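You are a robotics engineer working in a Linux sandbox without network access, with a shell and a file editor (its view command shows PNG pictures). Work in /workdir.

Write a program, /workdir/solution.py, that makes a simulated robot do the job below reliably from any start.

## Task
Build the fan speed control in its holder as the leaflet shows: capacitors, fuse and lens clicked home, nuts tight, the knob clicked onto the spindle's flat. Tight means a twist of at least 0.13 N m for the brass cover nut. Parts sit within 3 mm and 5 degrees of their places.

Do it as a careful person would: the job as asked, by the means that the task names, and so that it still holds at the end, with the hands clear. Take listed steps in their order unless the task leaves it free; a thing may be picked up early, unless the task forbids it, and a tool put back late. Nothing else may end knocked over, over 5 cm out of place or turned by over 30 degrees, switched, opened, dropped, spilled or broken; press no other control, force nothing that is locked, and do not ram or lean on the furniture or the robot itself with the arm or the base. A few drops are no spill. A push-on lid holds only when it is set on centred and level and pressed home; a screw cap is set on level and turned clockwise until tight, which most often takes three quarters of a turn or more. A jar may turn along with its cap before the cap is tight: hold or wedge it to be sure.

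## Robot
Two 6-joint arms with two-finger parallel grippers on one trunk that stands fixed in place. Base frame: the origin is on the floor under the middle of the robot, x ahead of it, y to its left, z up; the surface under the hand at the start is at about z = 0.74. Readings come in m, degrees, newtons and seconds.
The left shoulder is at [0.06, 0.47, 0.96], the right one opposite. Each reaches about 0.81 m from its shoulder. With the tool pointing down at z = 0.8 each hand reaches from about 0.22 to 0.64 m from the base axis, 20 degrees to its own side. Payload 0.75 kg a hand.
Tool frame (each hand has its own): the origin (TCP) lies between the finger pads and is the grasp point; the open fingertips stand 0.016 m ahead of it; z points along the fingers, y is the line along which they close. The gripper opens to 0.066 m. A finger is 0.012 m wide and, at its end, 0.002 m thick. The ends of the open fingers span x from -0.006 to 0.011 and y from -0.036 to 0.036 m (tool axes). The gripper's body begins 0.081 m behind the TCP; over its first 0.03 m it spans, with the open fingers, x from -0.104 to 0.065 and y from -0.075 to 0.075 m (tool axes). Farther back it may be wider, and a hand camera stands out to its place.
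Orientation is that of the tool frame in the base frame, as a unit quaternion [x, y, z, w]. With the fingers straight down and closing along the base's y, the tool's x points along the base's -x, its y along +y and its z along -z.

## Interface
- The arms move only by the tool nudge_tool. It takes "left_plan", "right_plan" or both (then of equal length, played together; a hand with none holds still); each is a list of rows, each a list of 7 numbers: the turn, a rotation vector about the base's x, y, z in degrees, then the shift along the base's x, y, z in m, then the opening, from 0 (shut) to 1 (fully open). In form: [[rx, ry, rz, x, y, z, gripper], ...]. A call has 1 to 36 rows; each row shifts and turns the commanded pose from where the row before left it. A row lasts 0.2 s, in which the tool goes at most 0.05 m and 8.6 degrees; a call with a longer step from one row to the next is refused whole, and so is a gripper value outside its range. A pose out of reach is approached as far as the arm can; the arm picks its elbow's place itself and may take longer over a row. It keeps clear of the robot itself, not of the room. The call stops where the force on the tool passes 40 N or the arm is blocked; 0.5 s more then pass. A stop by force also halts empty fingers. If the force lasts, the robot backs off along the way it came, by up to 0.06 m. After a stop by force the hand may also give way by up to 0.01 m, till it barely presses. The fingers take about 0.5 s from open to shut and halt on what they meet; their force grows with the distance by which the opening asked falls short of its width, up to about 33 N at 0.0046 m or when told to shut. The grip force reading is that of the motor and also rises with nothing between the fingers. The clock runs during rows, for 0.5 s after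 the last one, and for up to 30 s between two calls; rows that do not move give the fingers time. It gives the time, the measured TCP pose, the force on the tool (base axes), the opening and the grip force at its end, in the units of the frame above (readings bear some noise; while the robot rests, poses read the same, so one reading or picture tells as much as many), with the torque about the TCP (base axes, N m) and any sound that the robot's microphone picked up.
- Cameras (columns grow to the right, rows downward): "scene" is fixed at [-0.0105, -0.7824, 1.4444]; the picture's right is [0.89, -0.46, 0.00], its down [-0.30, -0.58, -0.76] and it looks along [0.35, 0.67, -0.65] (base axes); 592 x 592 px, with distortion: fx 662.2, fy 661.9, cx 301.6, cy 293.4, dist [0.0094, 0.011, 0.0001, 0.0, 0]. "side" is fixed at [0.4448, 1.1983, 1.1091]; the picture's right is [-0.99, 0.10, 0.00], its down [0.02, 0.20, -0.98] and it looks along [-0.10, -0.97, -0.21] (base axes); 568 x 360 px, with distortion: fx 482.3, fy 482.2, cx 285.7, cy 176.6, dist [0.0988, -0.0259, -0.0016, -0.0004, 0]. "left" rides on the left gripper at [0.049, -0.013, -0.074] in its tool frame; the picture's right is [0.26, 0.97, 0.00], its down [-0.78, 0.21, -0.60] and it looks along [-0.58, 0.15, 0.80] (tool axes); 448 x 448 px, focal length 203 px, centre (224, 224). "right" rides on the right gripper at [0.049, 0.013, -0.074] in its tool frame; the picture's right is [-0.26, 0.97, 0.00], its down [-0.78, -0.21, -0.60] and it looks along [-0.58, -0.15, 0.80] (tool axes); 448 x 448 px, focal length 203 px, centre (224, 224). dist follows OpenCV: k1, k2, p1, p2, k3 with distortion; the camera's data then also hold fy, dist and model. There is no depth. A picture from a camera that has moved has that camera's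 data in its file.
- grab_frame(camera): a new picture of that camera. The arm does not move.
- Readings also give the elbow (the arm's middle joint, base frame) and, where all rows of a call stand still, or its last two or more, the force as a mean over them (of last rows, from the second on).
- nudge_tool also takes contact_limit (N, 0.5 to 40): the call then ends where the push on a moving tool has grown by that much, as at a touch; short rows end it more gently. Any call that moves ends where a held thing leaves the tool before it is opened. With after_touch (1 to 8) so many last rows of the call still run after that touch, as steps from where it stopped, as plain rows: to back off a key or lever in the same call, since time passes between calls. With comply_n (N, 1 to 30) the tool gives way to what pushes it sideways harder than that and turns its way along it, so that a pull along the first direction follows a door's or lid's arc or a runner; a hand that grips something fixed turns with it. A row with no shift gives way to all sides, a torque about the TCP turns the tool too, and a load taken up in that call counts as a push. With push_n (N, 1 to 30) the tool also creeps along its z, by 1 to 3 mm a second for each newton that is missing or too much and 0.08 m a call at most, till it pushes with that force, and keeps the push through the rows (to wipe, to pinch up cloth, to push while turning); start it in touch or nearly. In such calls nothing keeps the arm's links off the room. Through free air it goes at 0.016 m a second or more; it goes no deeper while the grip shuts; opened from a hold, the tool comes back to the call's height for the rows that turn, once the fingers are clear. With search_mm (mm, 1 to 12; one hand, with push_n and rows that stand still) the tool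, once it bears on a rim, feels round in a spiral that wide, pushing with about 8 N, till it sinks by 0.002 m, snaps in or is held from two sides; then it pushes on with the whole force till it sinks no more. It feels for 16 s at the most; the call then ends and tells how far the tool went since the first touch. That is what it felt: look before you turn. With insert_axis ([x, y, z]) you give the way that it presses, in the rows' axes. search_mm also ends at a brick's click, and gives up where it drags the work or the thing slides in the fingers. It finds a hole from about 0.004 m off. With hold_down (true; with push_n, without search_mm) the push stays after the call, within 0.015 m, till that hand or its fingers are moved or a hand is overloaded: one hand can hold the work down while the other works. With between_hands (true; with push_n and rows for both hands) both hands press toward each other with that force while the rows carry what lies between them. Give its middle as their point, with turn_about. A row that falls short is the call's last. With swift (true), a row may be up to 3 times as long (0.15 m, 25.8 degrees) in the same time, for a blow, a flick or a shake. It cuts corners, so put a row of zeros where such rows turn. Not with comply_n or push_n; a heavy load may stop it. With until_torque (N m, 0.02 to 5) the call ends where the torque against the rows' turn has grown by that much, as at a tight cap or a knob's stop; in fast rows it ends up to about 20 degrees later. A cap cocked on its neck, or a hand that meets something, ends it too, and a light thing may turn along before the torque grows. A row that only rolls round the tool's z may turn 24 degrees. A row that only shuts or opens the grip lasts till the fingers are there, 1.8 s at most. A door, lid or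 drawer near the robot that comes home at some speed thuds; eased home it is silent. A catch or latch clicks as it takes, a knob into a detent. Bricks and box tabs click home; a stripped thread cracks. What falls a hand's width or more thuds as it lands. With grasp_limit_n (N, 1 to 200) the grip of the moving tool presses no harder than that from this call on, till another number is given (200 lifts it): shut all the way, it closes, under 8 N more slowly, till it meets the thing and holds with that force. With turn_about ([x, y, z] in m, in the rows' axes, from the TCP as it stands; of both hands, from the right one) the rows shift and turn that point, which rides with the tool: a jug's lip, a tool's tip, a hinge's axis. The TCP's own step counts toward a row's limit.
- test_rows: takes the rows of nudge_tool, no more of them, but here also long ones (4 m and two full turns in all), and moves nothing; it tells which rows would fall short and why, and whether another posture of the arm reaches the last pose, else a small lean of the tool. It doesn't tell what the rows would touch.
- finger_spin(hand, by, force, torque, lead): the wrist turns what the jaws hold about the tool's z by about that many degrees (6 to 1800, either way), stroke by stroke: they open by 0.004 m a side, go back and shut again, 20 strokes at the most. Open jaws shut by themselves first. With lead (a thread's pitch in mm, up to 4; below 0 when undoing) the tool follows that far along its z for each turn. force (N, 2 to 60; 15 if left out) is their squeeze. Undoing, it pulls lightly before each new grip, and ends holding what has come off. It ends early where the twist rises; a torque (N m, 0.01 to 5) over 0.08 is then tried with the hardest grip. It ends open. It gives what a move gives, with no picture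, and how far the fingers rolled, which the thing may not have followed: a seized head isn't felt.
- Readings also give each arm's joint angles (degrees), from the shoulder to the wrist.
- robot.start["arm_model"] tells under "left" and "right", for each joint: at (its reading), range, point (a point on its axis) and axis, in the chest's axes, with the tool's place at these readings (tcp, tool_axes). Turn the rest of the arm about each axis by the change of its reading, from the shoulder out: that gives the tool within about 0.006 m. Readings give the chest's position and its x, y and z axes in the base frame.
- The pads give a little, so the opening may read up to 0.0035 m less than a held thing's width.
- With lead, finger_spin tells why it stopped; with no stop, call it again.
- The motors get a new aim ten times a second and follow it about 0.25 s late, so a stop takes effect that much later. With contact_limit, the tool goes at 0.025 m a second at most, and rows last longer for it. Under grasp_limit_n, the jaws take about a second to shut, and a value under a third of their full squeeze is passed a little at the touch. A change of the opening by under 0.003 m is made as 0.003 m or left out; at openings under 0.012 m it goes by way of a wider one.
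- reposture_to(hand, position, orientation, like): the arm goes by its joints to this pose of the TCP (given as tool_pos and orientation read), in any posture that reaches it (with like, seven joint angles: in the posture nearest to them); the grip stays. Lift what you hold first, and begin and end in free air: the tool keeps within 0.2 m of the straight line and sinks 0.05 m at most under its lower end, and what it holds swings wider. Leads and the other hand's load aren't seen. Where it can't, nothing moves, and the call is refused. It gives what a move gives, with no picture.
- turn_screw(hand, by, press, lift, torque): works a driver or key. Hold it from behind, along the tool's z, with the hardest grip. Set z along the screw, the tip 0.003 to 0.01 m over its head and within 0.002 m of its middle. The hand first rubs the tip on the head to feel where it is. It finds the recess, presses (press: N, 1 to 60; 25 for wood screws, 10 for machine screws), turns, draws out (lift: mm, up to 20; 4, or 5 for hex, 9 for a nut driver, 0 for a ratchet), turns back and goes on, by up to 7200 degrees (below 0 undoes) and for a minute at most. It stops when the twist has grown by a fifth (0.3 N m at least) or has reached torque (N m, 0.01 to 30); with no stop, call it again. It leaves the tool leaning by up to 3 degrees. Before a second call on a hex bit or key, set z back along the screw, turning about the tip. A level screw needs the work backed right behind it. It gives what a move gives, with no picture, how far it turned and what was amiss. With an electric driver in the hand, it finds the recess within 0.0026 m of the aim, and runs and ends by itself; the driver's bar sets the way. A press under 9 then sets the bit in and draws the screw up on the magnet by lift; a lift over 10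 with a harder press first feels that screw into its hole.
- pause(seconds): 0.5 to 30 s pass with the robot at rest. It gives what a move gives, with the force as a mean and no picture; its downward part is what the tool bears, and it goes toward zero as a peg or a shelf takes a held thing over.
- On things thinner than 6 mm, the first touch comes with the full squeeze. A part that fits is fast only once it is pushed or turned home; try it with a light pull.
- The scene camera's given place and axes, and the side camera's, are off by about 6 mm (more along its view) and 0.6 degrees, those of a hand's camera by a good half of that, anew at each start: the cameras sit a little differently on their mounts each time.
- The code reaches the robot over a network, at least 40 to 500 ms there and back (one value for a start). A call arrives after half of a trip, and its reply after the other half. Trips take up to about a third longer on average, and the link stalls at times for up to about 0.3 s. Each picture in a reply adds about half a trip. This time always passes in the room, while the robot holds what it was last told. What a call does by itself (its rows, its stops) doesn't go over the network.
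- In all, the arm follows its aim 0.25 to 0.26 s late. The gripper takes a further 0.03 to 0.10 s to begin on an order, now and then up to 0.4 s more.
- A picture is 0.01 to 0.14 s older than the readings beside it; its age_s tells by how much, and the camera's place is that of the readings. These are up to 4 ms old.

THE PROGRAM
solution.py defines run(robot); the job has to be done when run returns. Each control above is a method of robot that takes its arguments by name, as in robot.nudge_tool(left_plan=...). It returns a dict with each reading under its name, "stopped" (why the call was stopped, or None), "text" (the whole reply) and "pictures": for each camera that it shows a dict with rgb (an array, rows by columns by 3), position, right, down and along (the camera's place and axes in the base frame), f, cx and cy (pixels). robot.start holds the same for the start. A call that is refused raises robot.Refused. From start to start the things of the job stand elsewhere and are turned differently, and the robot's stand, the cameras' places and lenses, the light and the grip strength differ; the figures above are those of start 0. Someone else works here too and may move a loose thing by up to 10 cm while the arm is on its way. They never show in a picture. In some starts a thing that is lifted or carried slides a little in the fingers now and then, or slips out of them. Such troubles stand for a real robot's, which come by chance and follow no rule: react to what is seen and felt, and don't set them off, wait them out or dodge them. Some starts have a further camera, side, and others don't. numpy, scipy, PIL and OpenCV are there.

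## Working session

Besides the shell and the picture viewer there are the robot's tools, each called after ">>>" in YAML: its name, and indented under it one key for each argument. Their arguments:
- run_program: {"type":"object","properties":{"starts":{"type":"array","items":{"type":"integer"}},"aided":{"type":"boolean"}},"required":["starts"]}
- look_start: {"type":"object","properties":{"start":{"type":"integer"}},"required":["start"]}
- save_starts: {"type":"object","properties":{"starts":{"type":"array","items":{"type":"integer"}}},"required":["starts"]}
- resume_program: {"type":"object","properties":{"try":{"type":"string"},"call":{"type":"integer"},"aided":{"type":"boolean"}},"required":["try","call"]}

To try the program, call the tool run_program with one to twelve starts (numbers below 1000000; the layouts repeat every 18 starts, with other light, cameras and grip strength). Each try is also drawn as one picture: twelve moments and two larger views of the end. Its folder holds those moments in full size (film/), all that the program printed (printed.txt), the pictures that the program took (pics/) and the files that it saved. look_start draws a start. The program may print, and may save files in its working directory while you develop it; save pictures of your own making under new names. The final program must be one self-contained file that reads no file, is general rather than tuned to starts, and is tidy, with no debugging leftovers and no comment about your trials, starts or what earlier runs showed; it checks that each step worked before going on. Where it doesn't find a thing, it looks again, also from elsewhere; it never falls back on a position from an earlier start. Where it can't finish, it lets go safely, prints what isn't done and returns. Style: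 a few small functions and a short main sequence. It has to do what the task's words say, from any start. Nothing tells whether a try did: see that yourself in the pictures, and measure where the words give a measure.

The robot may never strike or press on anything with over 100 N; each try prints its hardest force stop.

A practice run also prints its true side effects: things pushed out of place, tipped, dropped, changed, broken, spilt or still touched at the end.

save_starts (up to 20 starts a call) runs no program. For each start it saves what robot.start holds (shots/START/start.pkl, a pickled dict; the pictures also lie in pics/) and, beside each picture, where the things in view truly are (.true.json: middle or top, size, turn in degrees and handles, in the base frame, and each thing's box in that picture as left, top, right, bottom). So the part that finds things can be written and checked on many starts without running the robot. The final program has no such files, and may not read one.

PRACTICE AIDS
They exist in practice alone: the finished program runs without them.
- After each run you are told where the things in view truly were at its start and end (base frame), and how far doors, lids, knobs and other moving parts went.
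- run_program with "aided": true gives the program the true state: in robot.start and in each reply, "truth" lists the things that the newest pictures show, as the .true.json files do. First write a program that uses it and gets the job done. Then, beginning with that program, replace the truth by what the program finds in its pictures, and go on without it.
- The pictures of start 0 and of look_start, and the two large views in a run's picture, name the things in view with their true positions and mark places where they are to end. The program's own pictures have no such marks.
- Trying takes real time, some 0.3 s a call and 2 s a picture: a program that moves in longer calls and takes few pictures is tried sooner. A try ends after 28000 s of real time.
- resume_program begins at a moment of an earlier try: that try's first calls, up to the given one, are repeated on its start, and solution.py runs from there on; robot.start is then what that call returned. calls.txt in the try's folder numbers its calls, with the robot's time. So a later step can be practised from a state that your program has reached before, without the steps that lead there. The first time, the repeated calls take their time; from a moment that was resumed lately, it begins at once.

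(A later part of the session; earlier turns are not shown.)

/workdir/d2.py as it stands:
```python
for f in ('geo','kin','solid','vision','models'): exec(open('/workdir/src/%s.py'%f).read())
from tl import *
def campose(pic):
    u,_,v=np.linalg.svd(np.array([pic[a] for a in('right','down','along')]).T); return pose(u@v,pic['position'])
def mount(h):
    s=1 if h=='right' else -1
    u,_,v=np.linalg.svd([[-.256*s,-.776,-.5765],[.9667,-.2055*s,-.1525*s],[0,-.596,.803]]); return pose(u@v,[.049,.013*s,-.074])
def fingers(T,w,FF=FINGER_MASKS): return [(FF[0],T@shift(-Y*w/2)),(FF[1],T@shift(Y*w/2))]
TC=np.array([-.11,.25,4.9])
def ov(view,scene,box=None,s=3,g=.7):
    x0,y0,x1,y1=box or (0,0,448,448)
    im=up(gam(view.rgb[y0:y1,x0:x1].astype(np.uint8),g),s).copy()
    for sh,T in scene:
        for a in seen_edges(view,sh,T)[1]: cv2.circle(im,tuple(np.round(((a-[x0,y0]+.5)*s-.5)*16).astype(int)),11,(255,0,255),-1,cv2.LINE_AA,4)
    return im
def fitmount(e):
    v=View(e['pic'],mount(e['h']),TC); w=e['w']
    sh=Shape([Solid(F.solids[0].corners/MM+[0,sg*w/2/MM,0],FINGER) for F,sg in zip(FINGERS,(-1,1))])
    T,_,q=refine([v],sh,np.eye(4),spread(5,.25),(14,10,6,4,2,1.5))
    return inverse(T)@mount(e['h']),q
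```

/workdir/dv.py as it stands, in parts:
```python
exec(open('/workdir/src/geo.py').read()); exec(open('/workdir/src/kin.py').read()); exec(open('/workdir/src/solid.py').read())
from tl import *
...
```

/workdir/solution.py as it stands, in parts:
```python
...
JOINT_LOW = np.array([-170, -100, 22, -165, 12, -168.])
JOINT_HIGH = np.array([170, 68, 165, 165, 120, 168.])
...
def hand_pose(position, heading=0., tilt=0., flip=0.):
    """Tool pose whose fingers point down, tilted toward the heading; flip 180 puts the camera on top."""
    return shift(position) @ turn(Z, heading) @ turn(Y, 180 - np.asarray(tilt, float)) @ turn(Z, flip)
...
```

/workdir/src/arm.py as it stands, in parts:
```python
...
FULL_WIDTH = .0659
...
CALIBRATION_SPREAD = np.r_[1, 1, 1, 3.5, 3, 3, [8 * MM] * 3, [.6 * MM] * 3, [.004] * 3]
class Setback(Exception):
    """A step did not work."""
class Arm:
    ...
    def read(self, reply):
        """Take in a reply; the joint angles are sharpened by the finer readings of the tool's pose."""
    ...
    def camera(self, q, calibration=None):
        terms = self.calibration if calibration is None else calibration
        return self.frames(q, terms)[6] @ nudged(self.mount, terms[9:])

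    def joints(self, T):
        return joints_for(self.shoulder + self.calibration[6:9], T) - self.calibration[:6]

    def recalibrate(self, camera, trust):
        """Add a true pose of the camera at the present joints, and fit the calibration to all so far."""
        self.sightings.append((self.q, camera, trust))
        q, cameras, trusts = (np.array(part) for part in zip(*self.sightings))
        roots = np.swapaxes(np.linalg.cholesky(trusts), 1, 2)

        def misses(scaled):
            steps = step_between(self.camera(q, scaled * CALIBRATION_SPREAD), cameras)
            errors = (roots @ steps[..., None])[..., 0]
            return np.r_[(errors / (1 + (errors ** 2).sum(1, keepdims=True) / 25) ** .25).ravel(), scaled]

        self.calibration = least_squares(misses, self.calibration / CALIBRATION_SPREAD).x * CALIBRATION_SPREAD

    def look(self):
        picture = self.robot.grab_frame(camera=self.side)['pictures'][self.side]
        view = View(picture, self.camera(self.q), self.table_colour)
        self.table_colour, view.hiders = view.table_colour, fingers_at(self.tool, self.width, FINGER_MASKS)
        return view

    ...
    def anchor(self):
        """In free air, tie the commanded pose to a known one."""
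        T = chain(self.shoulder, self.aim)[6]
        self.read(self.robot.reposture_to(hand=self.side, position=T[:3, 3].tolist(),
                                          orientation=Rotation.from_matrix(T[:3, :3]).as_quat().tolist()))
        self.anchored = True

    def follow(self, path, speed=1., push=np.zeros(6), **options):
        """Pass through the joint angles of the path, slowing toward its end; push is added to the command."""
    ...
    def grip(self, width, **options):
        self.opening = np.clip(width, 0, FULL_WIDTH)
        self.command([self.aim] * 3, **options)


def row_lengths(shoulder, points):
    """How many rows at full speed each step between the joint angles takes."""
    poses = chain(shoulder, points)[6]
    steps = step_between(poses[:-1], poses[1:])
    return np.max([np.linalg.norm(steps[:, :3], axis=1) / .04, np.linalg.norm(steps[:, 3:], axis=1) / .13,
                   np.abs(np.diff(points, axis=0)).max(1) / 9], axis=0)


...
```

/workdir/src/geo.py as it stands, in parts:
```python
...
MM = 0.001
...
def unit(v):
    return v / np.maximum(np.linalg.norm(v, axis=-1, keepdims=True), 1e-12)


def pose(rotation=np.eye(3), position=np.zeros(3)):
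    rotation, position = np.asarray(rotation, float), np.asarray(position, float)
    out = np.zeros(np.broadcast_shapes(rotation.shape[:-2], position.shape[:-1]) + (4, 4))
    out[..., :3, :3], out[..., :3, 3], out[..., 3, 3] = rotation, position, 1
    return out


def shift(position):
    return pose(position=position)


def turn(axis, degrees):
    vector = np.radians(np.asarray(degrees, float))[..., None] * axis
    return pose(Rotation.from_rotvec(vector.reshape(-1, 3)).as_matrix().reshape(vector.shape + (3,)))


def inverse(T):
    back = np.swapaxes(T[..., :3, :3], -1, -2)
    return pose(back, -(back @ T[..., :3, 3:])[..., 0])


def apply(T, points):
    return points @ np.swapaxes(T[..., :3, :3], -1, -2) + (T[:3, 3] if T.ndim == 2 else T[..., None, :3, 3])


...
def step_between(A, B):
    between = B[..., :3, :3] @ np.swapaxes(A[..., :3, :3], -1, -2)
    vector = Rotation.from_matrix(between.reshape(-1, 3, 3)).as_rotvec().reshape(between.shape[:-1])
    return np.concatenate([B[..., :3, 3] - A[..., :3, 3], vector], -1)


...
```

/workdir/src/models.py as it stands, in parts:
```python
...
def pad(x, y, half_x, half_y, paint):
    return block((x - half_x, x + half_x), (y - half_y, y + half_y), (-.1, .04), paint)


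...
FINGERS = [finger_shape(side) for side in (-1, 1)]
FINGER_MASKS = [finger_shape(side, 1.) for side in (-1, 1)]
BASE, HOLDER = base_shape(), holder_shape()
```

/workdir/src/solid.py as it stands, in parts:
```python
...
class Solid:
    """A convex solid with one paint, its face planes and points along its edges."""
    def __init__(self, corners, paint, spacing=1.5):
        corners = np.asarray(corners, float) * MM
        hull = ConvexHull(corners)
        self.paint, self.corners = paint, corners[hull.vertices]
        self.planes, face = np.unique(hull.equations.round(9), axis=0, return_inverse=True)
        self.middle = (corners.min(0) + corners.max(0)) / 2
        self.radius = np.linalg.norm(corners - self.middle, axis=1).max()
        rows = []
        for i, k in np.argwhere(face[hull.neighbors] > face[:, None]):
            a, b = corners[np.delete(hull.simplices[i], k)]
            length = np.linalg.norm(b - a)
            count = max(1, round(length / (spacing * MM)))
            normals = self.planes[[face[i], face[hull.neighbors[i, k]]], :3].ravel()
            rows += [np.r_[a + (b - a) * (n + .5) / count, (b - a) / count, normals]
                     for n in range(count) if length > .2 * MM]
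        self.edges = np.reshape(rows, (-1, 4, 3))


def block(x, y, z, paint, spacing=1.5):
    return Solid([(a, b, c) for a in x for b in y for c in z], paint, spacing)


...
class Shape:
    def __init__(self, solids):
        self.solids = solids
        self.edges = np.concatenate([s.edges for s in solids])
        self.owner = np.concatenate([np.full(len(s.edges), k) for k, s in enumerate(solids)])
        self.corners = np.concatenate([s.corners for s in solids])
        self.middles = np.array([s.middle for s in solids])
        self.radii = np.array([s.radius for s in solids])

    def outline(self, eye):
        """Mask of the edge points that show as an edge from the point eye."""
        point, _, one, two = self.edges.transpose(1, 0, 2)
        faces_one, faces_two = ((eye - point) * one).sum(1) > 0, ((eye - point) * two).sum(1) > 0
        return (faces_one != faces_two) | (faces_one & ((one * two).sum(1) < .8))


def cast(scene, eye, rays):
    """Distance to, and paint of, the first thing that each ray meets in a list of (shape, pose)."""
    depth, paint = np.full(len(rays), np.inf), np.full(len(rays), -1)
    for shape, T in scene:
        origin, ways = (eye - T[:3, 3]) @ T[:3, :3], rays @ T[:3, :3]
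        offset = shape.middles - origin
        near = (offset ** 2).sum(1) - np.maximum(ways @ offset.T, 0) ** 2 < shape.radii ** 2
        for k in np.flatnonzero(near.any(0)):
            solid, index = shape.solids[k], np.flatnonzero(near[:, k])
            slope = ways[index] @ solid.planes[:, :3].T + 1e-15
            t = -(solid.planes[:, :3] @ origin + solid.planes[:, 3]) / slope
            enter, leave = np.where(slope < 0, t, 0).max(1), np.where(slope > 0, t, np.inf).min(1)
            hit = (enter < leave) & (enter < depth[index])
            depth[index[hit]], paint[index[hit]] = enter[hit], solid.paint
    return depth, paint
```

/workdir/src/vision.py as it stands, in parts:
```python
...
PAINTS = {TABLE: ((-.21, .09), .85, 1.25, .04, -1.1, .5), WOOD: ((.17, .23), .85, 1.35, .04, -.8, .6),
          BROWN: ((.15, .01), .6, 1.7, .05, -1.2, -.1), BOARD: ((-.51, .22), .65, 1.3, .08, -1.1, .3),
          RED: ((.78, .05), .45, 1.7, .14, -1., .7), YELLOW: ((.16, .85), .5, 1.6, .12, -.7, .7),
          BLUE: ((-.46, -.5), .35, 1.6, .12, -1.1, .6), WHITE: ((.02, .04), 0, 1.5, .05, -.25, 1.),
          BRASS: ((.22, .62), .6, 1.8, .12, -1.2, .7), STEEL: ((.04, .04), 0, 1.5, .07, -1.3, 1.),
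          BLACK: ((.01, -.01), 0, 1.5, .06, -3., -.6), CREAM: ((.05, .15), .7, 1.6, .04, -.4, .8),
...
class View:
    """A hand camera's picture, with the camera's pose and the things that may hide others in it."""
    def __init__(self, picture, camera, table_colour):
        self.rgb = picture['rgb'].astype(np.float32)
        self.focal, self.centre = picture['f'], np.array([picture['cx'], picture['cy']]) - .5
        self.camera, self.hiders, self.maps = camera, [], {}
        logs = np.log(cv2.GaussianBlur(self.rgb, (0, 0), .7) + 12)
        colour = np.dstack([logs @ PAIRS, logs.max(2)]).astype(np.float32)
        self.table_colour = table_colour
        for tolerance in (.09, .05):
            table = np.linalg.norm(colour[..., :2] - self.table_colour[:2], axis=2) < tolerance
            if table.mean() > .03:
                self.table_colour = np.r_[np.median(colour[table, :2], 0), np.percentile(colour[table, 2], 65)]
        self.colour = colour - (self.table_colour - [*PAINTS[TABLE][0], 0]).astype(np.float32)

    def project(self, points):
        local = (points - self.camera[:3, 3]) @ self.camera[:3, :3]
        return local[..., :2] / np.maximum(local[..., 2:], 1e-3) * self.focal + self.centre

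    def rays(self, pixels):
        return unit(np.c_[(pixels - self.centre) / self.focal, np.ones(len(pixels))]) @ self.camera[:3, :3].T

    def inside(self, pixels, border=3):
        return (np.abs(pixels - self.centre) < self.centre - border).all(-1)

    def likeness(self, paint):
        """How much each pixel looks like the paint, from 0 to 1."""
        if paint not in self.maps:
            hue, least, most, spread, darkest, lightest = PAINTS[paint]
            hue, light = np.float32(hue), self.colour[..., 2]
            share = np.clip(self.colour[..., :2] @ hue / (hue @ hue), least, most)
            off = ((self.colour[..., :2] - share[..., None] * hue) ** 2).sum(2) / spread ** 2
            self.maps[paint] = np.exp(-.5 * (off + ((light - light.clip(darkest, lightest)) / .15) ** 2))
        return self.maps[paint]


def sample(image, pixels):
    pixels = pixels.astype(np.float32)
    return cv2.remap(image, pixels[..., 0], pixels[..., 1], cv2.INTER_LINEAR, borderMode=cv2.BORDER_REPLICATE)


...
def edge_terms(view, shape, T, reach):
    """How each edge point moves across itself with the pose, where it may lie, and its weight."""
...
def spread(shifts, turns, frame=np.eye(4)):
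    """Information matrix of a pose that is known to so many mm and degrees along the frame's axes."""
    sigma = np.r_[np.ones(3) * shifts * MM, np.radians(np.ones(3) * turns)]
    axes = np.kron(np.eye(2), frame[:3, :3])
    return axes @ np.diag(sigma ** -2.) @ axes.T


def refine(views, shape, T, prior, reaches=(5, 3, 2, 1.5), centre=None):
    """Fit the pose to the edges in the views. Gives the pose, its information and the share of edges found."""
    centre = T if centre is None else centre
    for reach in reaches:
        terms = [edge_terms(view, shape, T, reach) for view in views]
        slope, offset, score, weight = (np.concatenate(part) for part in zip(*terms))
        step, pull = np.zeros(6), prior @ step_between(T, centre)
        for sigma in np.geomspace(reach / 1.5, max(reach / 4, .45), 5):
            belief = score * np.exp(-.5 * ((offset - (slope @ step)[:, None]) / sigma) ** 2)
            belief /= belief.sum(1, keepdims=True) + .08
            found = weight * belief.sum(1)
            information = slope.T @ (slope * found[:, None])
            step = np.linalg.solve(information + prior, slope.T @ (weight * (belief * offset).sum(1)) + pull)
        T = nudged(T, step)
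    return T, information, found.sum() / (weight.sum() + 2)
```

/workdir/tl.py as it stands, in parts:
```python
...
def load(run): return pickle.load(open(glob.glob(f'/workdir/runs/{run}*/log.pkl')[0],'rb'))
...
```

View /workdir/tmp/a.png

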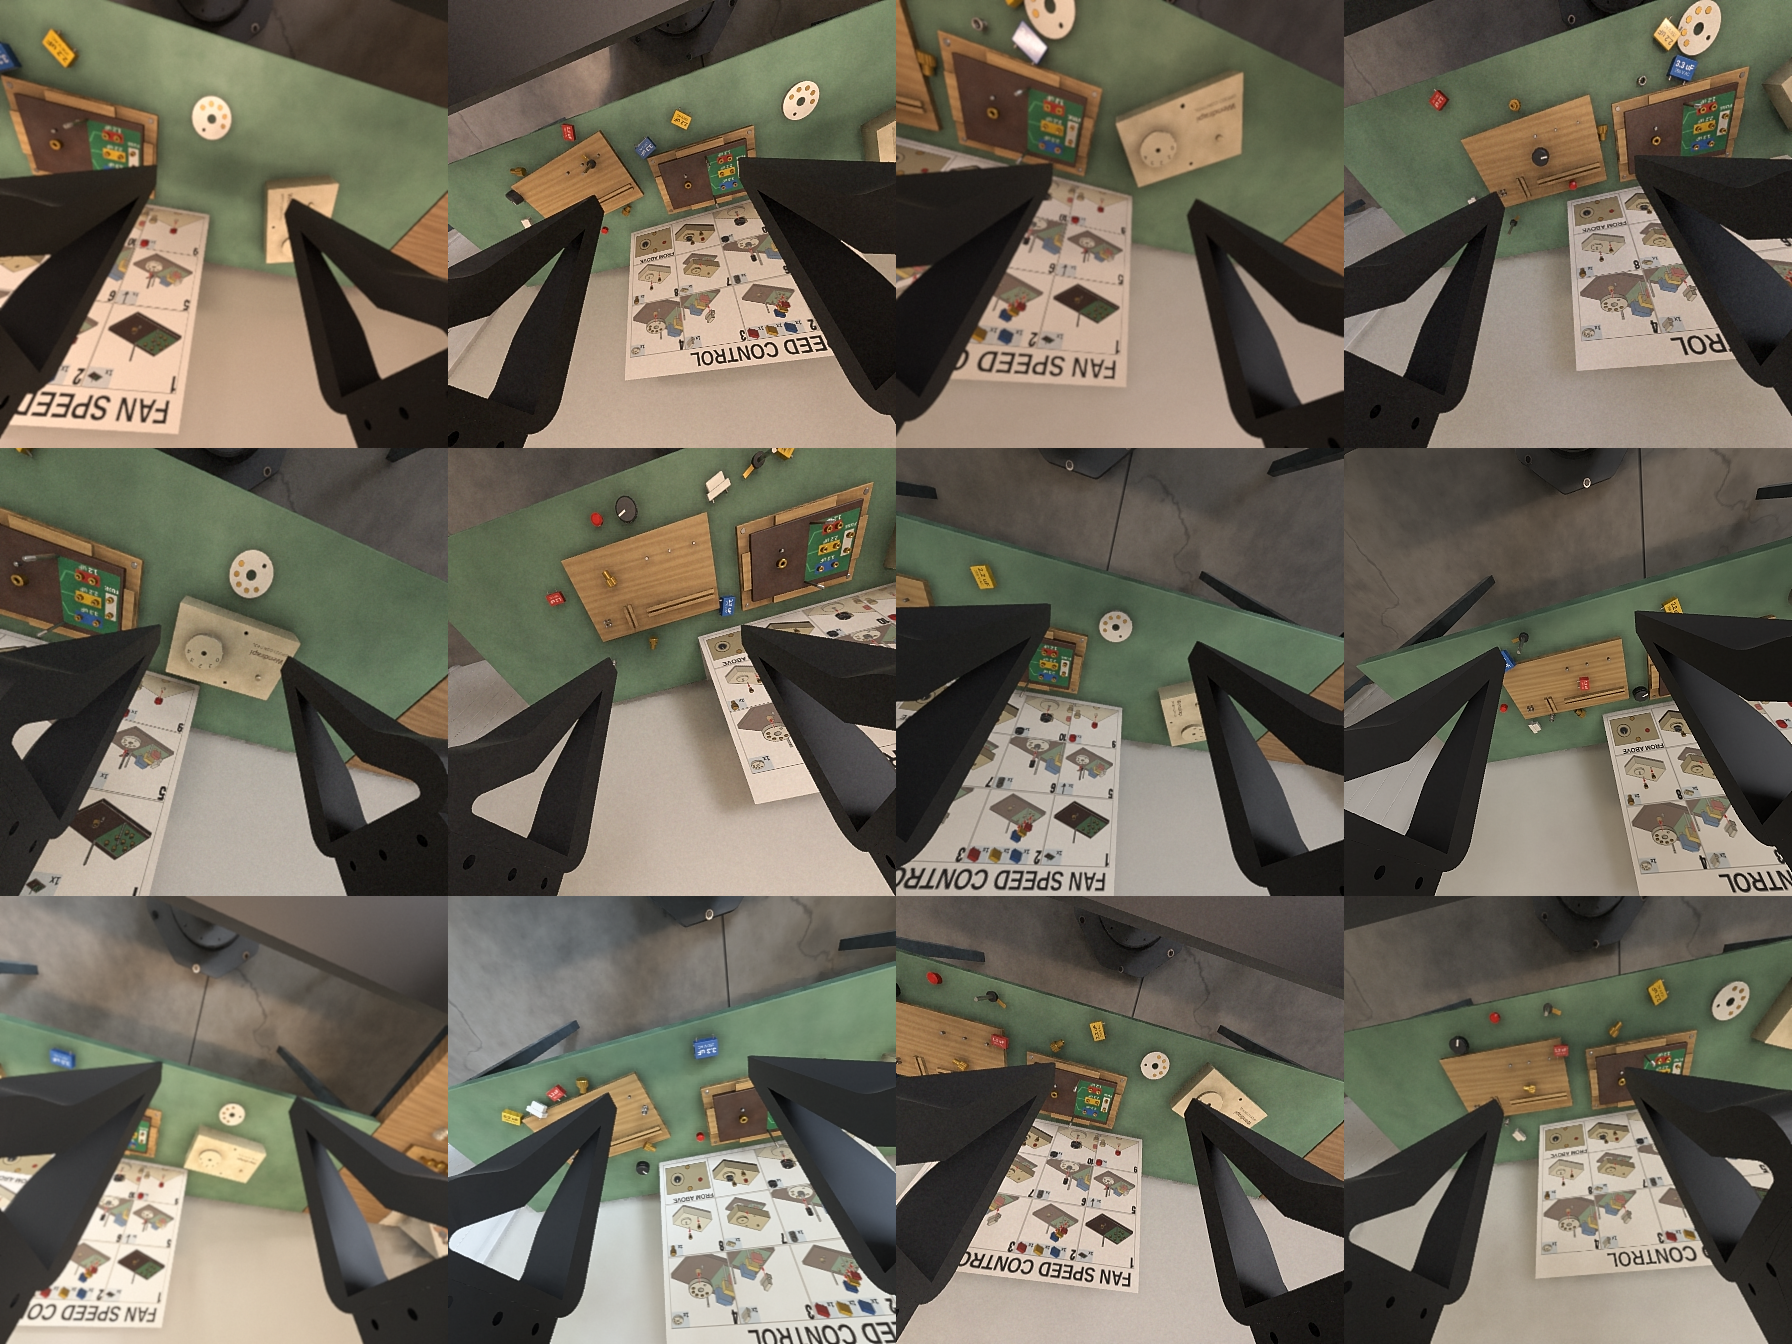

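```bash
cd /workdir && python - <<'E'
s=open('src/solid.py').read()
s=s.replace('''        self.radii = np.array([s.radius for s in solids])
''','''        self.radii = np.array([s.radius for s in solids])
        self.planes = np.concatenate([s.planes for s in solids])
        self.firsts = np.cumsum([0] + [len(s.planes) for s in solids[:-1]])
        self.low, self.high = self.corners.min(0), self.corners.max(0)
        self.middle = (self.low + self.high) / 2

    def distance(self, points, cap=.03):
        """About how far the points lie outside the shape, up to the cap."""
        distance = np.full(points.shape[:-1], cap)
        near = ((points > self.low - cap) & (points < self.high + cap)).all(-1)
        if near.any():
            heights = points[near] @ self.planes[:, :3].T + self.planes[:, 3]
            distance[near] = np.maximum.reduceat(heights, self.firsts, axis=1).min(1).clip(max=cap)
        return distance

    def skin(self, spacing):
        """Points about so many mm apart all over the shape's surface."""
        points = [self.corners]
        for solid in self.solids:
            for triangle in solid.corners[ConvexHull(solid.corners).simplices]:
                n = int(np.ptp(triangle, axis=0).max() / (spacing * MM) * 2) + 1
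                points.append(np.array([(i, j, n - i - j) for i in range(n + 1) for j in range(n + 1 - i)]) @ triangle / n)
        points = np.concatenate(points)
        return points[np.unique(np.round(points / (spacing * MM)), axis=0, return_index=True)[1]]
''')
s=s.replace('''        self.edges = np.reshape(rows, (-1, 4, 3))''','''        self.edges = np.reshape(rows, (-1, 4, 3))''')
open('src/solid.py','w').write(s)
s=open('src/vision.py').read()
s=s.replace('''        self.table_colour = table_colour
        for tolerance''','''        self.table_colour = table_colour
        if table_colour is None:
            green = (colour[..., 0] < -.05) & (colour[..., 1] > .05) & (colour[..., 1] - colour[..., 0] > .22)
            self.table_colour = np.median(colour[green], 0) if green.any() else np.r_[PAINTS[TABLE][0], 5]
        for tolerance''')
s=s.replace('''    def likeness(self''','''    def open_pixels(self):
        """1 where no hider covers the picture, else 0."""
        size = self.rgb.shape[0]
        grid = np.stack(np.meshgrid(*[np.arange(1.5, size, 4)] * 2), -1)
        fingers = [hider for hider in self.hiders if hider[0] in FINGER_MASKS]
        covered = np.isfinite(cast(fingers, self.camera[:3, 3], self.rays(grid.reshape(-1, 2)))[0])
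        return cv2.resize(1 - np.float32(covered.reshape(grid.shape[:2])), (size, size)).round()

    def likeness(self''')
open('src/vision.py','w').write(s)
s=open('src/models.py').read()
s+='''FIXTURE = Shape(BASE.solids + HOLDER.solids)
TRAY = Shape([block((-75, 75), (-120, 120), (-12, 0), WOOD, 3)])
LEAFLET = Shape([Solid([(x, y, z) for y in (-210, 210) for x, z in ((0, 0), (121, 0), (121, 295))], WHITE, 6)])
HAND_BODY = Shape([block(x, y, z, FINGER, 50) for x, y, z in (
    ((-104, -58), (-22, 22), (-140, -88)), ((-60, -15), (-22, 22), (-140, -100)), ((-24, 24), (-75, 75), (-102, -81)),
    ((-30, 30), (-42, 42), (-150, -95)), ((20, 65), (-28, 28), (-100, -74)), ((-28, 28), (-32, 32), (-225, -150)))])
'''
open('src/models.py','w').write(s)
s=open('src/arm.py').read()
a=s.index('    def recalibrate'); b=s.index('    def look')
s=s[:a]+'''    def recalibrate(self, base, base_spread):
        """Fit the calibration to all sightings of the base; gives the base's pose, corrected within its spread."""
        q, seen, trust = (np.array(part) for part in zip(*self.sightings))
        roots = np.swapaxes(np.linalg.cholesky(trust), 1, 2)
        placed = lambda scaled: base @ shift(np.r_[scaled[15:17], 0] * base_spread) @ turn(Z, scaled[17] * base_spread * 300)

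        def misses(scaled):
            steps = step_between(placed(scaled), self.camera(q, scaled[:15] * CALIBRATION_SPREAD) @ seen)
            errors = (roots @ steps[..., None])[..., 0]
            return np.r_[(errors / (1 + (errors ** 2).sum(1, keepdims=True) / 25) ** .25).ravel(), scaled]

        best = least_squares(misses, np.r_[self.calibration / CALIBRATION_SPREAD, 0, 0, 0]).x
        self.calibration = best[:15] * CALIBRATION_SPREAD
        return placed(best)

'''+s[b:]
open('src/arm.py','w').write(s)
E
cat > src/room.py <<'E'


# ---------------------------------------------------------------- what stands where, and ways round it

TABLE_Z, BASE_Z, TRAY_Z = .74, .757, .752
FINGER_SKINS, BODY_SKIN = [finger.skin(5) for finger in FINGERS], HAND_BODY.skin(13)
UNEXPLORED = Shape([block((0, 1000), (-1000, 1000), (0, 75), TABLE, 500)])
WALL = Shape([block((121, 300), (-900, 900), (0, 900), WHITE, 500)])


class Room:
    def __init__(self, robot):
        self.arms = [Arm(robot, 'right'), Arm(robot, 'left')]
        self.things = {'unexplored': (UNEXPLORED, shift(TABLE_Z * Z))}

    def pose_of(self, name):
        return self.things[name][1]

    def clearance(self, arm, q, width, load=None, ignore=()):
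        """Least distance from the hand, its forearm and its load to everything else, for each set of joints."""
        frames = arm.frames(np.atleast_2d(q))
        skins = [skin + side * width / 2 * Y for skin, side in zip(FINGER_SKINS, (-1, 1))] + [BODY_SKIN]
        skins += [apply(load[1], load[0].skin_points)] if load else []
        local = np.concatenate(skins)
        points = np.concatenate([apply(frames[6], local), apply(frames[2], np.outer([.15, .2, .25, .3], Z))], 1)
        slack = np.r_[np.interp(-local[:, 2], [.02, .08], [0, 3 * MM]), [.03] * 4]
        distance = points[..., 2] - TABLE_Z
        for name, (shape, T) in self.things.items():
            if name not in ignore:
                distance = np.minimum(distance, shape.distance(apply(inverse(T), points), .045))
        return (distance - slack).min(1)

    def route(self, arm, goal, ignore=()):
        """Joint angles that lead to the goal clear of everything, or None."""
        check = lambda q: self.clearance(arm, q, arm.opening if arm.load is None else arm.width, arm.load, ignore)
        ends = np.array([arm.q, goal])
        end_room, end_points = check(ends), arm.frames(ends)[6][:, :3, 3]
        lifts = sorted(product((0, 7, 15, 28, 45), repeat=2), key=sum)
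        for lift, tuck in [(lift, tuck) for tuck in (0, .5, 1) for lift in lifts]:
            vias = ends - np.outer(lift, np.eye(6)[1])
            vias[:, 1:3] += tuck * ([-15, 115] - vias[:, 1:3])
            corners = np.array([ends[0], *vias, ends[1]])
            path = np.concatenate([np.linspace(a, b, int(n * 4) + 2)[1:] for a, b, n in
                                   zip(corners, corners[1:], row_lengths(arm.shoulder, corners))])
            away = np.linalg.norm(arm.frames(path)[6][:, None, :3, 3] - end_points, axis=2)
            needed = np.minimum((end_room - 2 * MM + .2 * away).min(1), 14 * MM)
            if (check(path[::4]) >= needed[::4]).all() and (check(path) >= needed).all():
                return path
        return None

    def travel(self, arm, goal, ignore=()):
        path = self.route(arm, goal, ignore)
        if path is None:
            raise Setback(f'no free way for the {arm.side} arm')
        arm.follow(path, 1. if arm.load is None else .7)
        if not arm.anchored:
            arm.anchor()

    def park(self, arm):
        self.travel(arm, arm.joints(hand_pose([.26, .42 * arm.sign, 1.02], -15 * arm.sign)))

    def take_turn(self, arm):
        """Clear the other arm out of the way."""
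        other = self.arms[arm is self.arms[0]]
        if other.tool[1, 3] * other.sign < .38 or other.tool[2, 3] < .98:
            self.park(other)


def strain(q):
    """How near joint angles come to their limits; infinite beyond them."""
    margin = np.minimum(q - JOINT_LOW, JOINT_HIGH - q)
    return np.where(margin.min(-1) > 0, np.exp(-margin.clip(0) / 10).sum(-1), np.inf)
E
cat > src/setup.py <<'E'


# ---------------------------------------------------------------- getting to know the hands and the table

CHART_STEP = 3 * MM
CHART = np.stack(np.meshgrid(np.arange(.12, .9, CHART_STEP), np.arange(-.75, .75, CHART_STEP), indexing='ij'), -1)


def chart(views, paints, height):
    """Maps from above of how much the plane at this height looks like each paint, and of where it was seen."""
    points = np.dstack([CHART, np.full(CHART.shape[:2], height)])
    total = 0
    for view in views:
        pixels = view.project(points)
        layers = np.dstack([sample(view.likeness(paint), pixels) for paint in paints] + [np.ones(pixels.shape[:2])])
        total = total + layers * (sample(view.open_pixels(), pixels) * view.inside(pixels))[..., None]
    return np.float32(total / np.maximum(total[..., -1:], 1))


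def spot(views, shape, paints, height, yaws, level=0.):
    """The level pose at which the shape's top view best matches the charts, and the share of it that does."""
    maps = chart(views, paints, height + level)
    half = int(np.linalg.norm((shape.high - shape.low)[:2]) / 2 / CHART_STEP) + 6
    grid = np.dstack([*np.mgrid[-half:half + 1, -half:half + 1] * CHART_STEP, np.full((2 * half + 1,) * 2, -50.)])
    middle = shift(shape.middle * [1, 1, 0])
    top = cast([(shape, inverse(middle))], 50 * Z, unit(grid.reshape(-1, 3)))[1].reshape(grid.shape[:2])
    masks = np.float32([top == paint for paint in paints])
    stamps = np.dstack([mask - (cv2.dilate(mask, np.ones((9, 9))) - mask) * .7 for mask in masks])
    maps = np.pad(maps[..., :-1] - .15 * maps[..., -1:], ((half, half), (half, half), (0, 0)))
    best = (-np.inf,)
    for yaw in yaws:
        turned = cv2.warpAffine(stamps, cv2.getRotationMatrix2D((half, half), float(yaw), 1), top.shape)
        scores = cv2.matchTemplate(maps, turned, cv2.TM_CCORR)
        best = max(best, (scores.max(), yaw, np.unravel_index(scores.argmax(), scores.shape)))
    return shift(np.r_[CHART[best[2]], height]) @ turn(Z, best[1]) @ inverse(middle), best[0] / masks.sum()


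def find_mount(arm, views):
    """Fit the camera's place on the hand to the fingers' edges in (view, opening) pairs."""
    tool, eye = arm.tool, (arm.tool @ arm.mount)[:3, :3]
    blades = []
    for view, width in views:
        view.camera, view.hiders = tool @ arm.mount, []
        blades.append(Shape([Solid(finger.solids[0].corners / MM + side * width / 2 / MM * Y, FINGER)
                             for finger, side in zip(FINGERS, (-1, 1))]))
    fits = [refine([view for view, _ in views], blades, shift(depth * MM * eye[:, 2]) @ tool, spread(8, .25),
                   (16, 11, 7, 4, 3, 2, 1.5), tool) for depth in (-8, 0, 8)]
    fitted, _, share = max(fits, key=lambda fit: fit[2])
    arm.mount = inverse(fitted) @ tool @ arm.mount
    return share


def sight_base(room, arm, base_spread, yaws):
    """Look at the base and, if it shows well, improve the arm's calibration with it."""
    view = arm.look()
    guess, match = spot([view], FIXTURE, (BROWN, BOARD, WOOD), BASE_Z, yaws)
    T, information, share = refine([view], FIXTURE, guess, spread(15, 4), (12, 9, 6, 4, 3, 2, 1.5, 1.5))
    report('sight', arm.side, match, share, view=view, T=T)
    if match < .2 or share < .4:
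        return False
    trust = np.linalg.inv(np.linalg.inv(information + spread(15, 4)) + np.linalg.inv(spread(.4, .15)))
    arm.sightings.append((arm.q, inverse(view.camera) @ T, trust))
    base = arm.recalibrate(room.pose_of('base') if 'base' in room.things else guess, base_spread)
    room.things['base'] = (FIXTURE, base)
    return True


def lookouts(arm, target, distance, headings, tilts, flips, row=-.45):
    """Tool poses from which the camera has the target at this distance, in the free part of its picture."""
    heading, tilt, flip = np.array(list(product(headings, tilts, flips)), float).T
    return hand_pose(target, heading, tilt, flip) @ shift(-apply(arm.mount, distance * unit(np.array([0, row, 1]))))


def first_look(room, arm):
    """Find the base and the camera's place on the hand, from well above the table."""
    for x, y, tilt in ((.3, .02, 15), (.38, .02, 25), (.28, .15, 5), (.33, -.1, 20), (.4, .2, 20)):
        room.travel(arm, arm.joints(hand_pose([x, y * arm.sign, 1.], 0, tilt)))
        if not arm.sightings:
            views = []
            for width in (.03, FULL_WIDTH):
                arm.grip(width)
                views.append((arm.look(), arm.width))
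            share = find_mount(arm, views)
            report('mount', arm.side, share, step_between(MOUNT0[arm.side], arm.mount) * 1e3)
        if sight_base(room, arm, .05 if arm is room.arms[0] else 0, range(-180, 180, 6)):
            return
    raise Setback('the base is not to be seen')


def calibrate(room, arm):
    """Look at the base from postures that differ as much as they can."""
    base = room.pose_of('base')
    yaw = np.degrees(np.arctan2(base[1, 0], base[0, 0]))
    poses = np.concatenate([lookouts(arm, base[:3, 3], distance, range(-90, 91, 15), (10, 25, 40, 55), (0, 180), -.55)
                            for distance in (.2, .25)])
    q = arm.joints(poses)
    q = q[(strain(q) < .6) & (poses[:, 2, 3] > .85)]
    q = q[room.clearance(arm, q, FULL_WIDTH) > 22 * MM]
    tour = [arm.q]
    for _ in range(8):
        gaps = np.linalg.norm((q[:, None] - tour) * [2, 1, 1, 1, 1.5, .4], axis=2).min(1)
        tour.append(q[gaps.argmax()])
    for goal in sorted(tour[1:], key=lambda q: abs(q[5] - arm.q[5])):
        room.travel(arm, goal)
        sight_base(room, arm, .05 if arm is room.arms[0] else 0, yaw + np.arange(-8, 9, 4))
E
python - <<'E'
s=open('/workdir/src/geo.py').read()
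s="from itertools import product\n\n"+s
open('/workdir/src/geo.py','w').write(s)
s=open('/workdir/src/vision.py').read()
s=s.replace('''    """Fit the pose to the edges in the views. Gives the pose, its information and the share of edges found."""
    centre = T if centre is None else centre
    for reach in reaches:
        terms = [edge_terms(view, shape, T, reach) for view in views]''','''    """Fit the pose to the edges in the views. Gives the pose, its information and the share of edges found."""
    centre = T if centre is None else centre
    shapes = shape if isinstance(shape, list) else [shape] * len(views)
    for reach in reaches:
        terms = [edge_terms(view, seen, T, reach) for view, seen in zip(views, shapes)]''')
open('/workdir/src/vision.py','w').write(s)
s=open('/workdir/d2.py').read()
s=s.replace("('geo','kin','solid','vision','models')","open('/workdir/order').read().split()")
s=s.replace("from tl import *","from tl import *\ndef report(*a,**k): pass")
open('/workdir/d2.py','w').write(s)
E
echo "geo kin solid vision models arm room setup" > order
cat > dev.py <<'E'


import pickle, time
np.set_printoptions(suppress=True, linewidth=200, precision=2)
LOG = []
def report(*words, view=None, **data):
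    print('%5.0f' % CLOCK[0], *[round(float(w), 2) if isinstance(w, (float, np.floating)) else w for w in words])
    if view is not None or data:
        entry = dict(kind='report', tag=words[0], words=words, t=CLOCK[0], **data)
        if view is not None:
            entry.update(pic=view.picture, camera=view.camera, colour=view.table_colour, hand=view.hand, truth=view.truth)
        LOG.append(entry)
CLOCK, TRUTH = [0.], [None]
MOUNT0 = {}
_View_init, _look, _read, _Arm_init = View.__init__, Arm.look, Arm.read, Arm.__init__
def _vi(self, picture, *a):
    _View_init(self, picture, *a); self.picture = picture
View.__init__ = _vi
class _Spy:
    def __init__(s, robot): s._r = robot
    def __getattr__(s, n):
        f = getattr(s._r, n)
        if not callable(f) or isinstance(f, type): return f
        def g(**k):
            r = f(**k); CLOCK[0] = r.get('clock', CLOCK[0]) or CLOCK[0]; TRUTH[0] = r.get('truth') or TRUTH[0]; return r
        return g
def _ai(self, robot, side):
    _Arm_init(self, _Spy(robot), side); MOUNT0[side] = self.mount; TRUTH[0] = robot.start.get('truth')
Arm.__init__ = _ai
def _lk(self):
    v = _look(self); v.hand = dict(side=self.side, tool=self.tool, width=self.width, q=self.q); v.truth = TRUTH[0]; return v
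Arm.look = _lk
def _rd(self, reply):
    _read(self, reply)
    heard = [l for l in self.text.split('\n') if 'sound' in l.lower() or 'heard' in l.lower()]
    if heard: print('%5.0f' % CLOCK[0], 'SOUND', heard)
    if hasattr(self, 'mount'): LOG.append(dict(kind='move', h=self.side, q=self.q, aim=self.aim, T=self.tool, F=self.force, w=self.width, t=CLOCK[0]))
Arm.read = _rd
def dump(): pickle.dump(LOG, open('log.pkl', 'wb'))
def truth(name, tr=None):
    tr = tr or TRUTH[0]; tr = tr['things'] if isinstance(tr, dict) else tr
    return [t for t in tr if name in t['name']]
E
cat > mk <<'E'
#!/bin/bash
# mk extra... : src files in order + extras -> solution.py
cd /workdir; cat $(for f in $(cat order); do echo src/$f.py; done) "$@" > solution.py; python -m py_compile solution.py && wc -l solution.py
E
cat > tmp/t1.py <<'E'
from d2 import *
import time
for k in range(18):
    s=pickle.load(open(f'shots/{k}/start.pkl','rb')); tr=__import__('json').load(open(f'shots/{k}/pics/000_scene.true.json'))['things']
    tr={t['name'].split()[-1]:t for t in tr}
    vs=[]
    for h in ('left','right'):
        T=pose(Rotation.from_quat(s[h+'_orientation']).as_matrix(),s[h+'_tool_pos']); v=View(s['pictures'][h],campose(s['pictures'][h]),None); v.hiders=fingers(T,.0659); vs.append(v)
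    t0=time.time(); T,m=spot(vs[1:],FIXTURE,(BROWN,BOARD,WOOD),.757,range(-180,180,6)); t1=time.time()
    L,m2=spot(vs,LEAFLET,(WHITE,),.74,range(-20,21,4))
    yaw=lambda T:round(np.degrees(np.arctan2(T[1,0],T[0,0])))
    print(k,vs[0].table_colour.round(2),vs[1].table_colour.round(2),((T[:2,3]-tr['base']['centre'][:2])*1e3).round(),yaw(T),round(m,2),'leaf',((L[:2,3]+[.06,0]-tr['leaflet']['centre'][:2])*1e3).round(),yaw(L),tr['leaflet']['yaw'],round(m2,2),round(t1-t0,1))
E
./py tmp/t1.py
```

```text
0 [-0.06  0.26  4.98] [-0.09  0.25  4.95] [-16.  -5.] 0 0.57 leaf [270. 373.] 0 -88.0 0.71 1.4
1 [-0.12  0.28  4.93] [-0.08  0.32  5.11] [-34. -30.] 90 0.14 leaf [-49. 102.] 20 -90.0 0.45 1.5
2 [-0.07  0.27  5.21] [-0.06  0.28  5.07] [ 22. -24.] 0 0.14 leaf [134. 265.] -12 -90.0 0.39 1.4
3 [-0.06  0.27  4.79] [-0.1   0.23  4.82] [5. 4.] 0 0.56 leaf [ 272. -175.] 0 -90.0 0.26 1.7
4 [-0.13  0.23  4.82] [-0.1   0.27  4.92] [ 3. -6.] 0 0.36 leaf [ 189. -145.] -8 -90.0 0.41 1.5
5 [-0.14  0.24  4.7 ] [-0.06  0.29  4.65] [12. 28.] -6 0.26 leaf [ 159. -191.] 20 -90.0 0.46 1.4
6 [-0.13  0.23  4.83] [-0.1   0.25  4.8 ] [  0. -41.] 0 0.5 leaf [-65. 147.] 20 -90.0 0.38 1.4
7 [-0.08  0.27  4.93] [-0.08  0.28  4.9 ] [-235. -207.] -96 0.11 leaf [-4. 16.] 0 -91.0 0.39 1.4
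8 [-0.1   0.22  4.83] [-0.12  0.2   4.82] [ -6. -20.] 90 0.05 leaf [196. -86.] 12 -89.0 0.29 1.3
9 [-0.16  0.21  4.78] [-0.14  0.23  4.8 ] [-235. -260.] -90 0.15 leaf [ 116. -116.] 0 -90.0 0.42 1.3
10 [-0.1   0.27  4.91] [-0.11  0.27  4.92] [-5. -2.] 0 0.41 leaf [-391.  108.] 0 -90.0 0.42 1.3
11 [-0.11  0.25  4.98] [-0.1   0.27  5.05] [ 7. -4.] 0 0.14 leaf [166. 385.] 0 -89.0 0.72 1.7
12 [-0.1   0.29  5.12] [-0.18  0.19  5.06] [-16.  -8.] 0 0.26 leaf [-49. 152.] 20 -90.0 0.39 1.6
13 [-0.1   0.22  5.1 ] [-0.11  0.23  5.08] [-193. -253.] -90 0.17 leaf [  54. -119.] 20 -91.0 0.36 1.5
14 [-0.13  0.22  4.82] [-0.15  0.22  4.88] [ 7. 13.] -6 0.26 leaf [ 125. -139.] -16 -91.0 0.43 1.5
15 [-0.13  0.23  4.84] [-0.15  0.24  4.79] [  3. -31.] -6 0.38 leaf [ 129. -174.] -8 -88.0 0.37 1.7
16 [-0.13  0.26  5.14] [-0.09  0.28  4.89] [-14. -34.] -6 0.42 leaf [-17. -48.] -4 -90.0 0.4 1.6
17 [-0.13  0.24  4.92] [-0.12  0.27  5.02] [17. 31.] -6 0.19 leaf [ 115. -124.] 0 -89.0 0.57 1.7
```

```bash
cd /workdir && cat >> src/setup.py <<'E'


def look_at(room, arm, target, distance, unlike=(), row=-.45):
    """A picture of the target from as straight above as the arm can, or from a new side; None if out of reach."""
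    poses = lookouts(arm, target, distance, range(-180, 180, 15), range(0, 56, 9), (0, 180), row)
    q = arm.joints(poses)
    sights = unit(target - (poses @ arm.mount)[:, :3, 3])
    cost = strain(q) + 2 * (1 + sights[:, 2]) + np.abs(q - arm.q).max(1) / 250
    for view in unlike:
        cost += 3 * np.exp(-(np.linalg.norm(sights - unit(target - view.camera[:3, 3]), axis=1) / .45) ** 2)
    for k in np.argsort(cost)[:60]:
        if np.isfinite(cost[k]) and room.clearance(arm, q[k], arm.opening, arm.load)[0] > 10 * MM:
            room.take_turn(arm)
            if room.route(arm, q[k]) is not None:
                room.travel(arm, q[k])
                return arm.look()
    return None


def survey(room, arm):
    """Pictures of the arm's half of the table."""
    views = []
    for k, across in enumerate((.02, .17, .32, .47)):
        for ahead in (-.11, .05)[::(-1) ** k]:
            view = look_at(room, arm, room.pose_of('base')[:3, 3] + [ahead, across * arm.sign, 0], .22)
            views += [view] if view else []
    return views
E
cat > tmp/e8.py <<'E'
def true_boxes(room, robot):
    for k, t in enumerate(truth('', robot.start['truth'])):
        if 'speed control' in t['name'] and 'board' not in t['name']: continue
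        s = np.array(t['size']) * 500; lo, hi = np.array(t['foot_top_z']) * 1000
        if t['tilt'] > 5: s[:] = s.max()
        sh = Shape([block((-s[0], s[0]), (-s[1], s[1]), (lo, hi), WHITE, 50)])
        room.things[t['name'] + str(k)] = (sh, shift([*t['centre'][:2], 0]) @ turn(Z, t['yaw']))
def run(robot):
    t0 = time.time()
    room = Room(robot)
    try:
        for arm in room.arms[::-1]:
            arm.anchor()
        lf = truth('leaflet', robot.start['truth'])[0]
        for arm in room.arms:
            room.take_turn(arm)
            first_look(room, arm)
            room.things['leaflet'] = (Shape([Solid([(x, y, z) for y in (-320, 320) for x, z in ((0, 0), (121, 0), (121, 295))], WHITE, 600)]), room.pose_of('base') @ shift([.085, 0, -.017]))
            room.things['wall'] = (WALL, room.pose_of('leaflet'))
            calibrate(room, arm)
            report('calibration', arm.side, arm.calibration * np.r_[[1] * 6, [1e3] * 6, [57] * 3], room.pose_of('base')[:2, 3] * 1e3, room.pose_of('base')[1, 0] * 57.3, sightings=arm.sightings, cal=arm.calibration, mount=arm.mount, base=room.pose_of('base'))
            for view in survey(room, arm):
                report('survey', arm.side, view=view)
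        del room.things['unexplored']
        true_boxes(room, robot)
        room.things['leaflet'] = (LEAFLET, shift([lf['centre'][0] - .062, lf['centre'][1], .74]))
        parts = [t for t in truth('', robot.start['truth']) if 'speed control' not in t['name'] and 'board' not in t['name'] and 'switch' not in t['name'] and abs(t['centre'][1]) < .6]
        for t in sorted(parts, key=lambda t: -t['centre'][1]):
            arm = room.arms[t['centre'][1] > 0]; views = []
            for k in range(3):
                view = look_at(room, arm, np.array(t['centre']), .2 if 'cream' in t['name'] else .125 if k else .15, views, -.3)
                if view: views.append(view); report('close', t['name'], view=view, thing=t)
    finally:
        dump(); print('real', time.time() - t0)
E
./mk dev.py tmp/e8.py
```

```text
863 solution.py
```

>>> run_program:
  starts: [0,13]
  aided: true

```text
start 0: the program crashed; ended at 12 s after 9 calls; force stops 0; side effects: none; picture: runs/008_start0/film.png
truly, at the start (base frame, m): white contact disc middle [0.331, 0.109, 0.744], turned 63.0 degrees; wiper spindle middle [0.313, -0.277, 0.781], turned 120.0 degrees; pressure spring middle [0.466, -0.449, 0.748], turned -44.0 degrees; cream cover middle [0.468, 0.299, 0.763], turned 19.0 degrees; red film capacitor middle [0.258, -0.293, 0.745], turned 155.0 degrees; yellow film capacitor middle [0.296, -0.087, 0.746], turned 49.0 degrees; blue film capacitor middle [0.323, -0.168, 0.747], turned 113.0 degrees; porcelain fuse carrier middle [0.412, -0.508, 0.746], turned -106.0 degrees; brass cover nut middle [0.293, -0.433, 0.749], turned -112.0 degrees; brass cover nut middle [0.445, -0.26, 0.749], turned 38.0 degrees; red lamp lens middle [0.486, -0.341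, 0.747], turned -94.0 degrees; black pointer knob middle [0.339, -0.477, 0.756], turned -93.0 degrees; speed control base middle [0.415, -0.07, 0.779], turned -90.0 degrees; speed control leaflet middle [0.567, -0.07, 0.887], turned -88.0 degrees; speed control parts board middle [0.368, -0.339, 0.751], turned -80.0 degrees
truly, at the end (base frame, m): white contact disc middle [0.331, 0.109, 0.744], turned 63.0 degrees; wiper spindle middle [0.313, -0.277, 0.781], turned 120.0 degrees; pressure spring middle [0.466, -0.449, 0.748], turned -44.0 degrees; cream cover middle [0.468, 0.299, 0.763], turned 19.0 degrees; red film capacitor middle [0.258, -0.293, 0.745], turned 155.0 degrees; yellow film capacitor middle [0.296, -0.087, 0.746], turned 49.0 degrees; blue film capacitor middle [0.323, -0.168, 0.747], turned 113.0 degrees; porcelain fuse carrier middle [0.412, -0.508, 0.746], turned -106.0 degrees; brass cover nut middle [0.293, -0.433, 0.749], turned -112.0 degrees; brass cover nut middle [0.445, -0.26, 0.749], turned 38.0 degrees; red lamp lens middle [0.486, -0.341, 0.747], turned -94.0 degrees; black pointer knob middle [0.339, -0.477, 0.756], turned -93.0 degrees; speed control base middle [0.415, -0.07, 0.779], turned -90.0 degrees; speed control leaflet middle [0.567, -0.07, 0.887], turned -88.0 degrees; speed control parts board middle [0.368, -0.339, 0.751], turned -80.0 degrees; motor parts board middle [0.335, 0.745, 0.752], turned -90.0 degrees
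   11 mount right 0.56 [-5.78  0.29  5.73  0.13 -3.14  1.4 ]
   11 sight right 0.62 0.74
real 7.735775947570801
Traceback (most recent call last):
  File "solution.py", line 849, in run
    calibrate(room, arm)
    ~~~~~~~~~^^^^^^^^^^^
  File "solution.py", line 757, in calibrate
    tour.append(q[gaps.argmax()])
                  ~~~~~~~~~~~^^
ValueError: attempt to get argmax of an empty sequence

start 13: the program crashed; ended at 12 s after 9 calls; force stops 0; side effects: none; picture: runs/008_start13/film.png
truly, at the start (base frame, m): white contact disc middle [0.44, -0.001, 0.744], turned 162.0 degrees; wiper spindle middle [0.48, -0.114, 0.769], turned 151.0 degrees; pressure spring middle [0.65, -0.426, 0.748], turned -120.0 degrees; cream cover middle [0.522, 0.265, 0.763], turned 158.0 degrees; red film capacitor middle [0.669, -0.31, 0.745], turned 115.0 degrees; yellow film capacitor middle [0.41, -0.099, 0.746], turned 49.0 degrees; blue film capacitor middle [0.525, -0.362, 0.759], turned 134.0 degrees; porcelain fuse carrier middle [0.429, -0.352, 0.746], turned -170.0 degrees; brass cover nut middle [0.642, -0.372, 0.749], turned 84.0 degrees; brass cover nut middle [0.414, -0.294, 0.749], turned -145.0 degrees; red lamp lens middle [0.478, -0.276, 0.759], turned 61.0 degrees; black pointer knob middle [0.57, -0.141, 0.749], turned 166.0 degrees; speed control parts board middle [0.54, -0.285, 0.751], turned -90.0 degrees; speed control base middle [0.565, -0.02, 0.779], turned -90.0 degrees; speed control leaflet middle [0.723, 0.065, 0.887], turned -91.0 degrees
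truly, at the end (base frame, m): white contact disc middle [0.44, -0.001, 0.744], turned 162.0 degrees; wiper spindle middle [0.48, -0.114, 0.769], turned 151.0 degrees; pressure spring middle [0.65, -0.426, 0.748], turned -120.0 degrees; cream cover middle [0.522, 0.265, 0.763], turned 158.0 degrees; red film capacitor middle [0.669, -0.31, 0.745], turned 115.0 degrees; yellow film capacitor middle [0.41, -0.099, 0.746], turned 49.0 degrees; blue film capacitor middle [0.525, -0.362, 0.759], turned 134.0 degrees; porcelain fuse carrier middle [0.429, -0.352, 0.746], turned -170.0 degrees; brass cover nut middle [0.642, -0.372, 0.749], turned 84.0 degrees; brass cover nut middle [0.414, -0.294, 0.749], turned -145.0 degrees; red lamp lens middle [0.478, -0.276, 0.759], turned 61.0 degrees; black pointer knob middle [0.57, -0.141, 0.749], turned 166.0 degrees; speed control base middle [0.565, -0.02, 0.779], turned -90.0 degrees; speed control parts board middle [0.54, -0.285, 0.751], turned -90.0 degrees
   12 mount right 0.42 [-6.02 -0.82  2.86 -0.87  0.52  5.3 ]
   12 sight right 0.5 0.54
real 7.410761833190918
Traceback (most recent call last):
  File "solution.py", line 849, in run
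    calibrate(room, arm)
    ~~~~~~~~~^^^^^^^^^^^
  File "solution.py", line 757, in calibrate
    tour.append(q[gaps.argmax()])
                  ~~~~~~~~~~~^^
ValueError: attempt to get argmax of an empty sequence
```

```bash
cd /workdir && python - <<'E'
s=open('src/room.py').read()
s=s.replace('''        slack = np.r_[np.interp(-local[:, 2], [.02, .08], [0, 3 * MM]), [.03] * 4]
        distance = points[..., 2] - TABLE_Z
''','''        slack = np.r_[np.interp(-local[:, 2], [.02, .08], [0, 3 * MM]), [.03] * 4]
        distance = np.minimum(points[..., 2] - TABLE_Z, slack + .025)
''').replace("shape.distance(apply(inverse(T), points), .045))","shape.distance(apply(inverse(T), points), slack + .025))")
open('src/room.py','w').write(s)
s=open('src/solid.py').read()
a=s.index('    def distance'); b=s.index('    def skin')
s=s[:a]+'''    def distance(self, points, far=.03):
        """About how far the points lie outside the shape; infinite for those farther than far from its box."""
        distance = np.full(points.shape[:-1], np.inf)
        near = np.maximum(self.low - points, points - self.high).max(-1) < far
        if near.any():
            heights = points[near] @ self.planes[:, :3].T + self.planes[:, 3]
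            distance[near] = np.maximum.reduceat(heights, self.firsts, axis=1).min(1)
        return distance

'''+s[b:]
open('src/solid.py','w').write(s)
s=open('src/setup.py').read()
s=s.replace("""            report('mount', arm.side, share, step_between(MOUNT0[arm.side], arm.mount) * 1e3)
""","""            for view, _ in views: report('mount', arm.side, share, step_between(MOUNT0[arm.side], arm.mount) * 1e3, view=view, mount=MOUNT0[arm.side])
""").replace("> 22 * MM]","> 18 * MM]")
open('src/setup.py','w').write(s)
E
./mk dev.py tmp/e8.py
```

```text
863 solution.py
```

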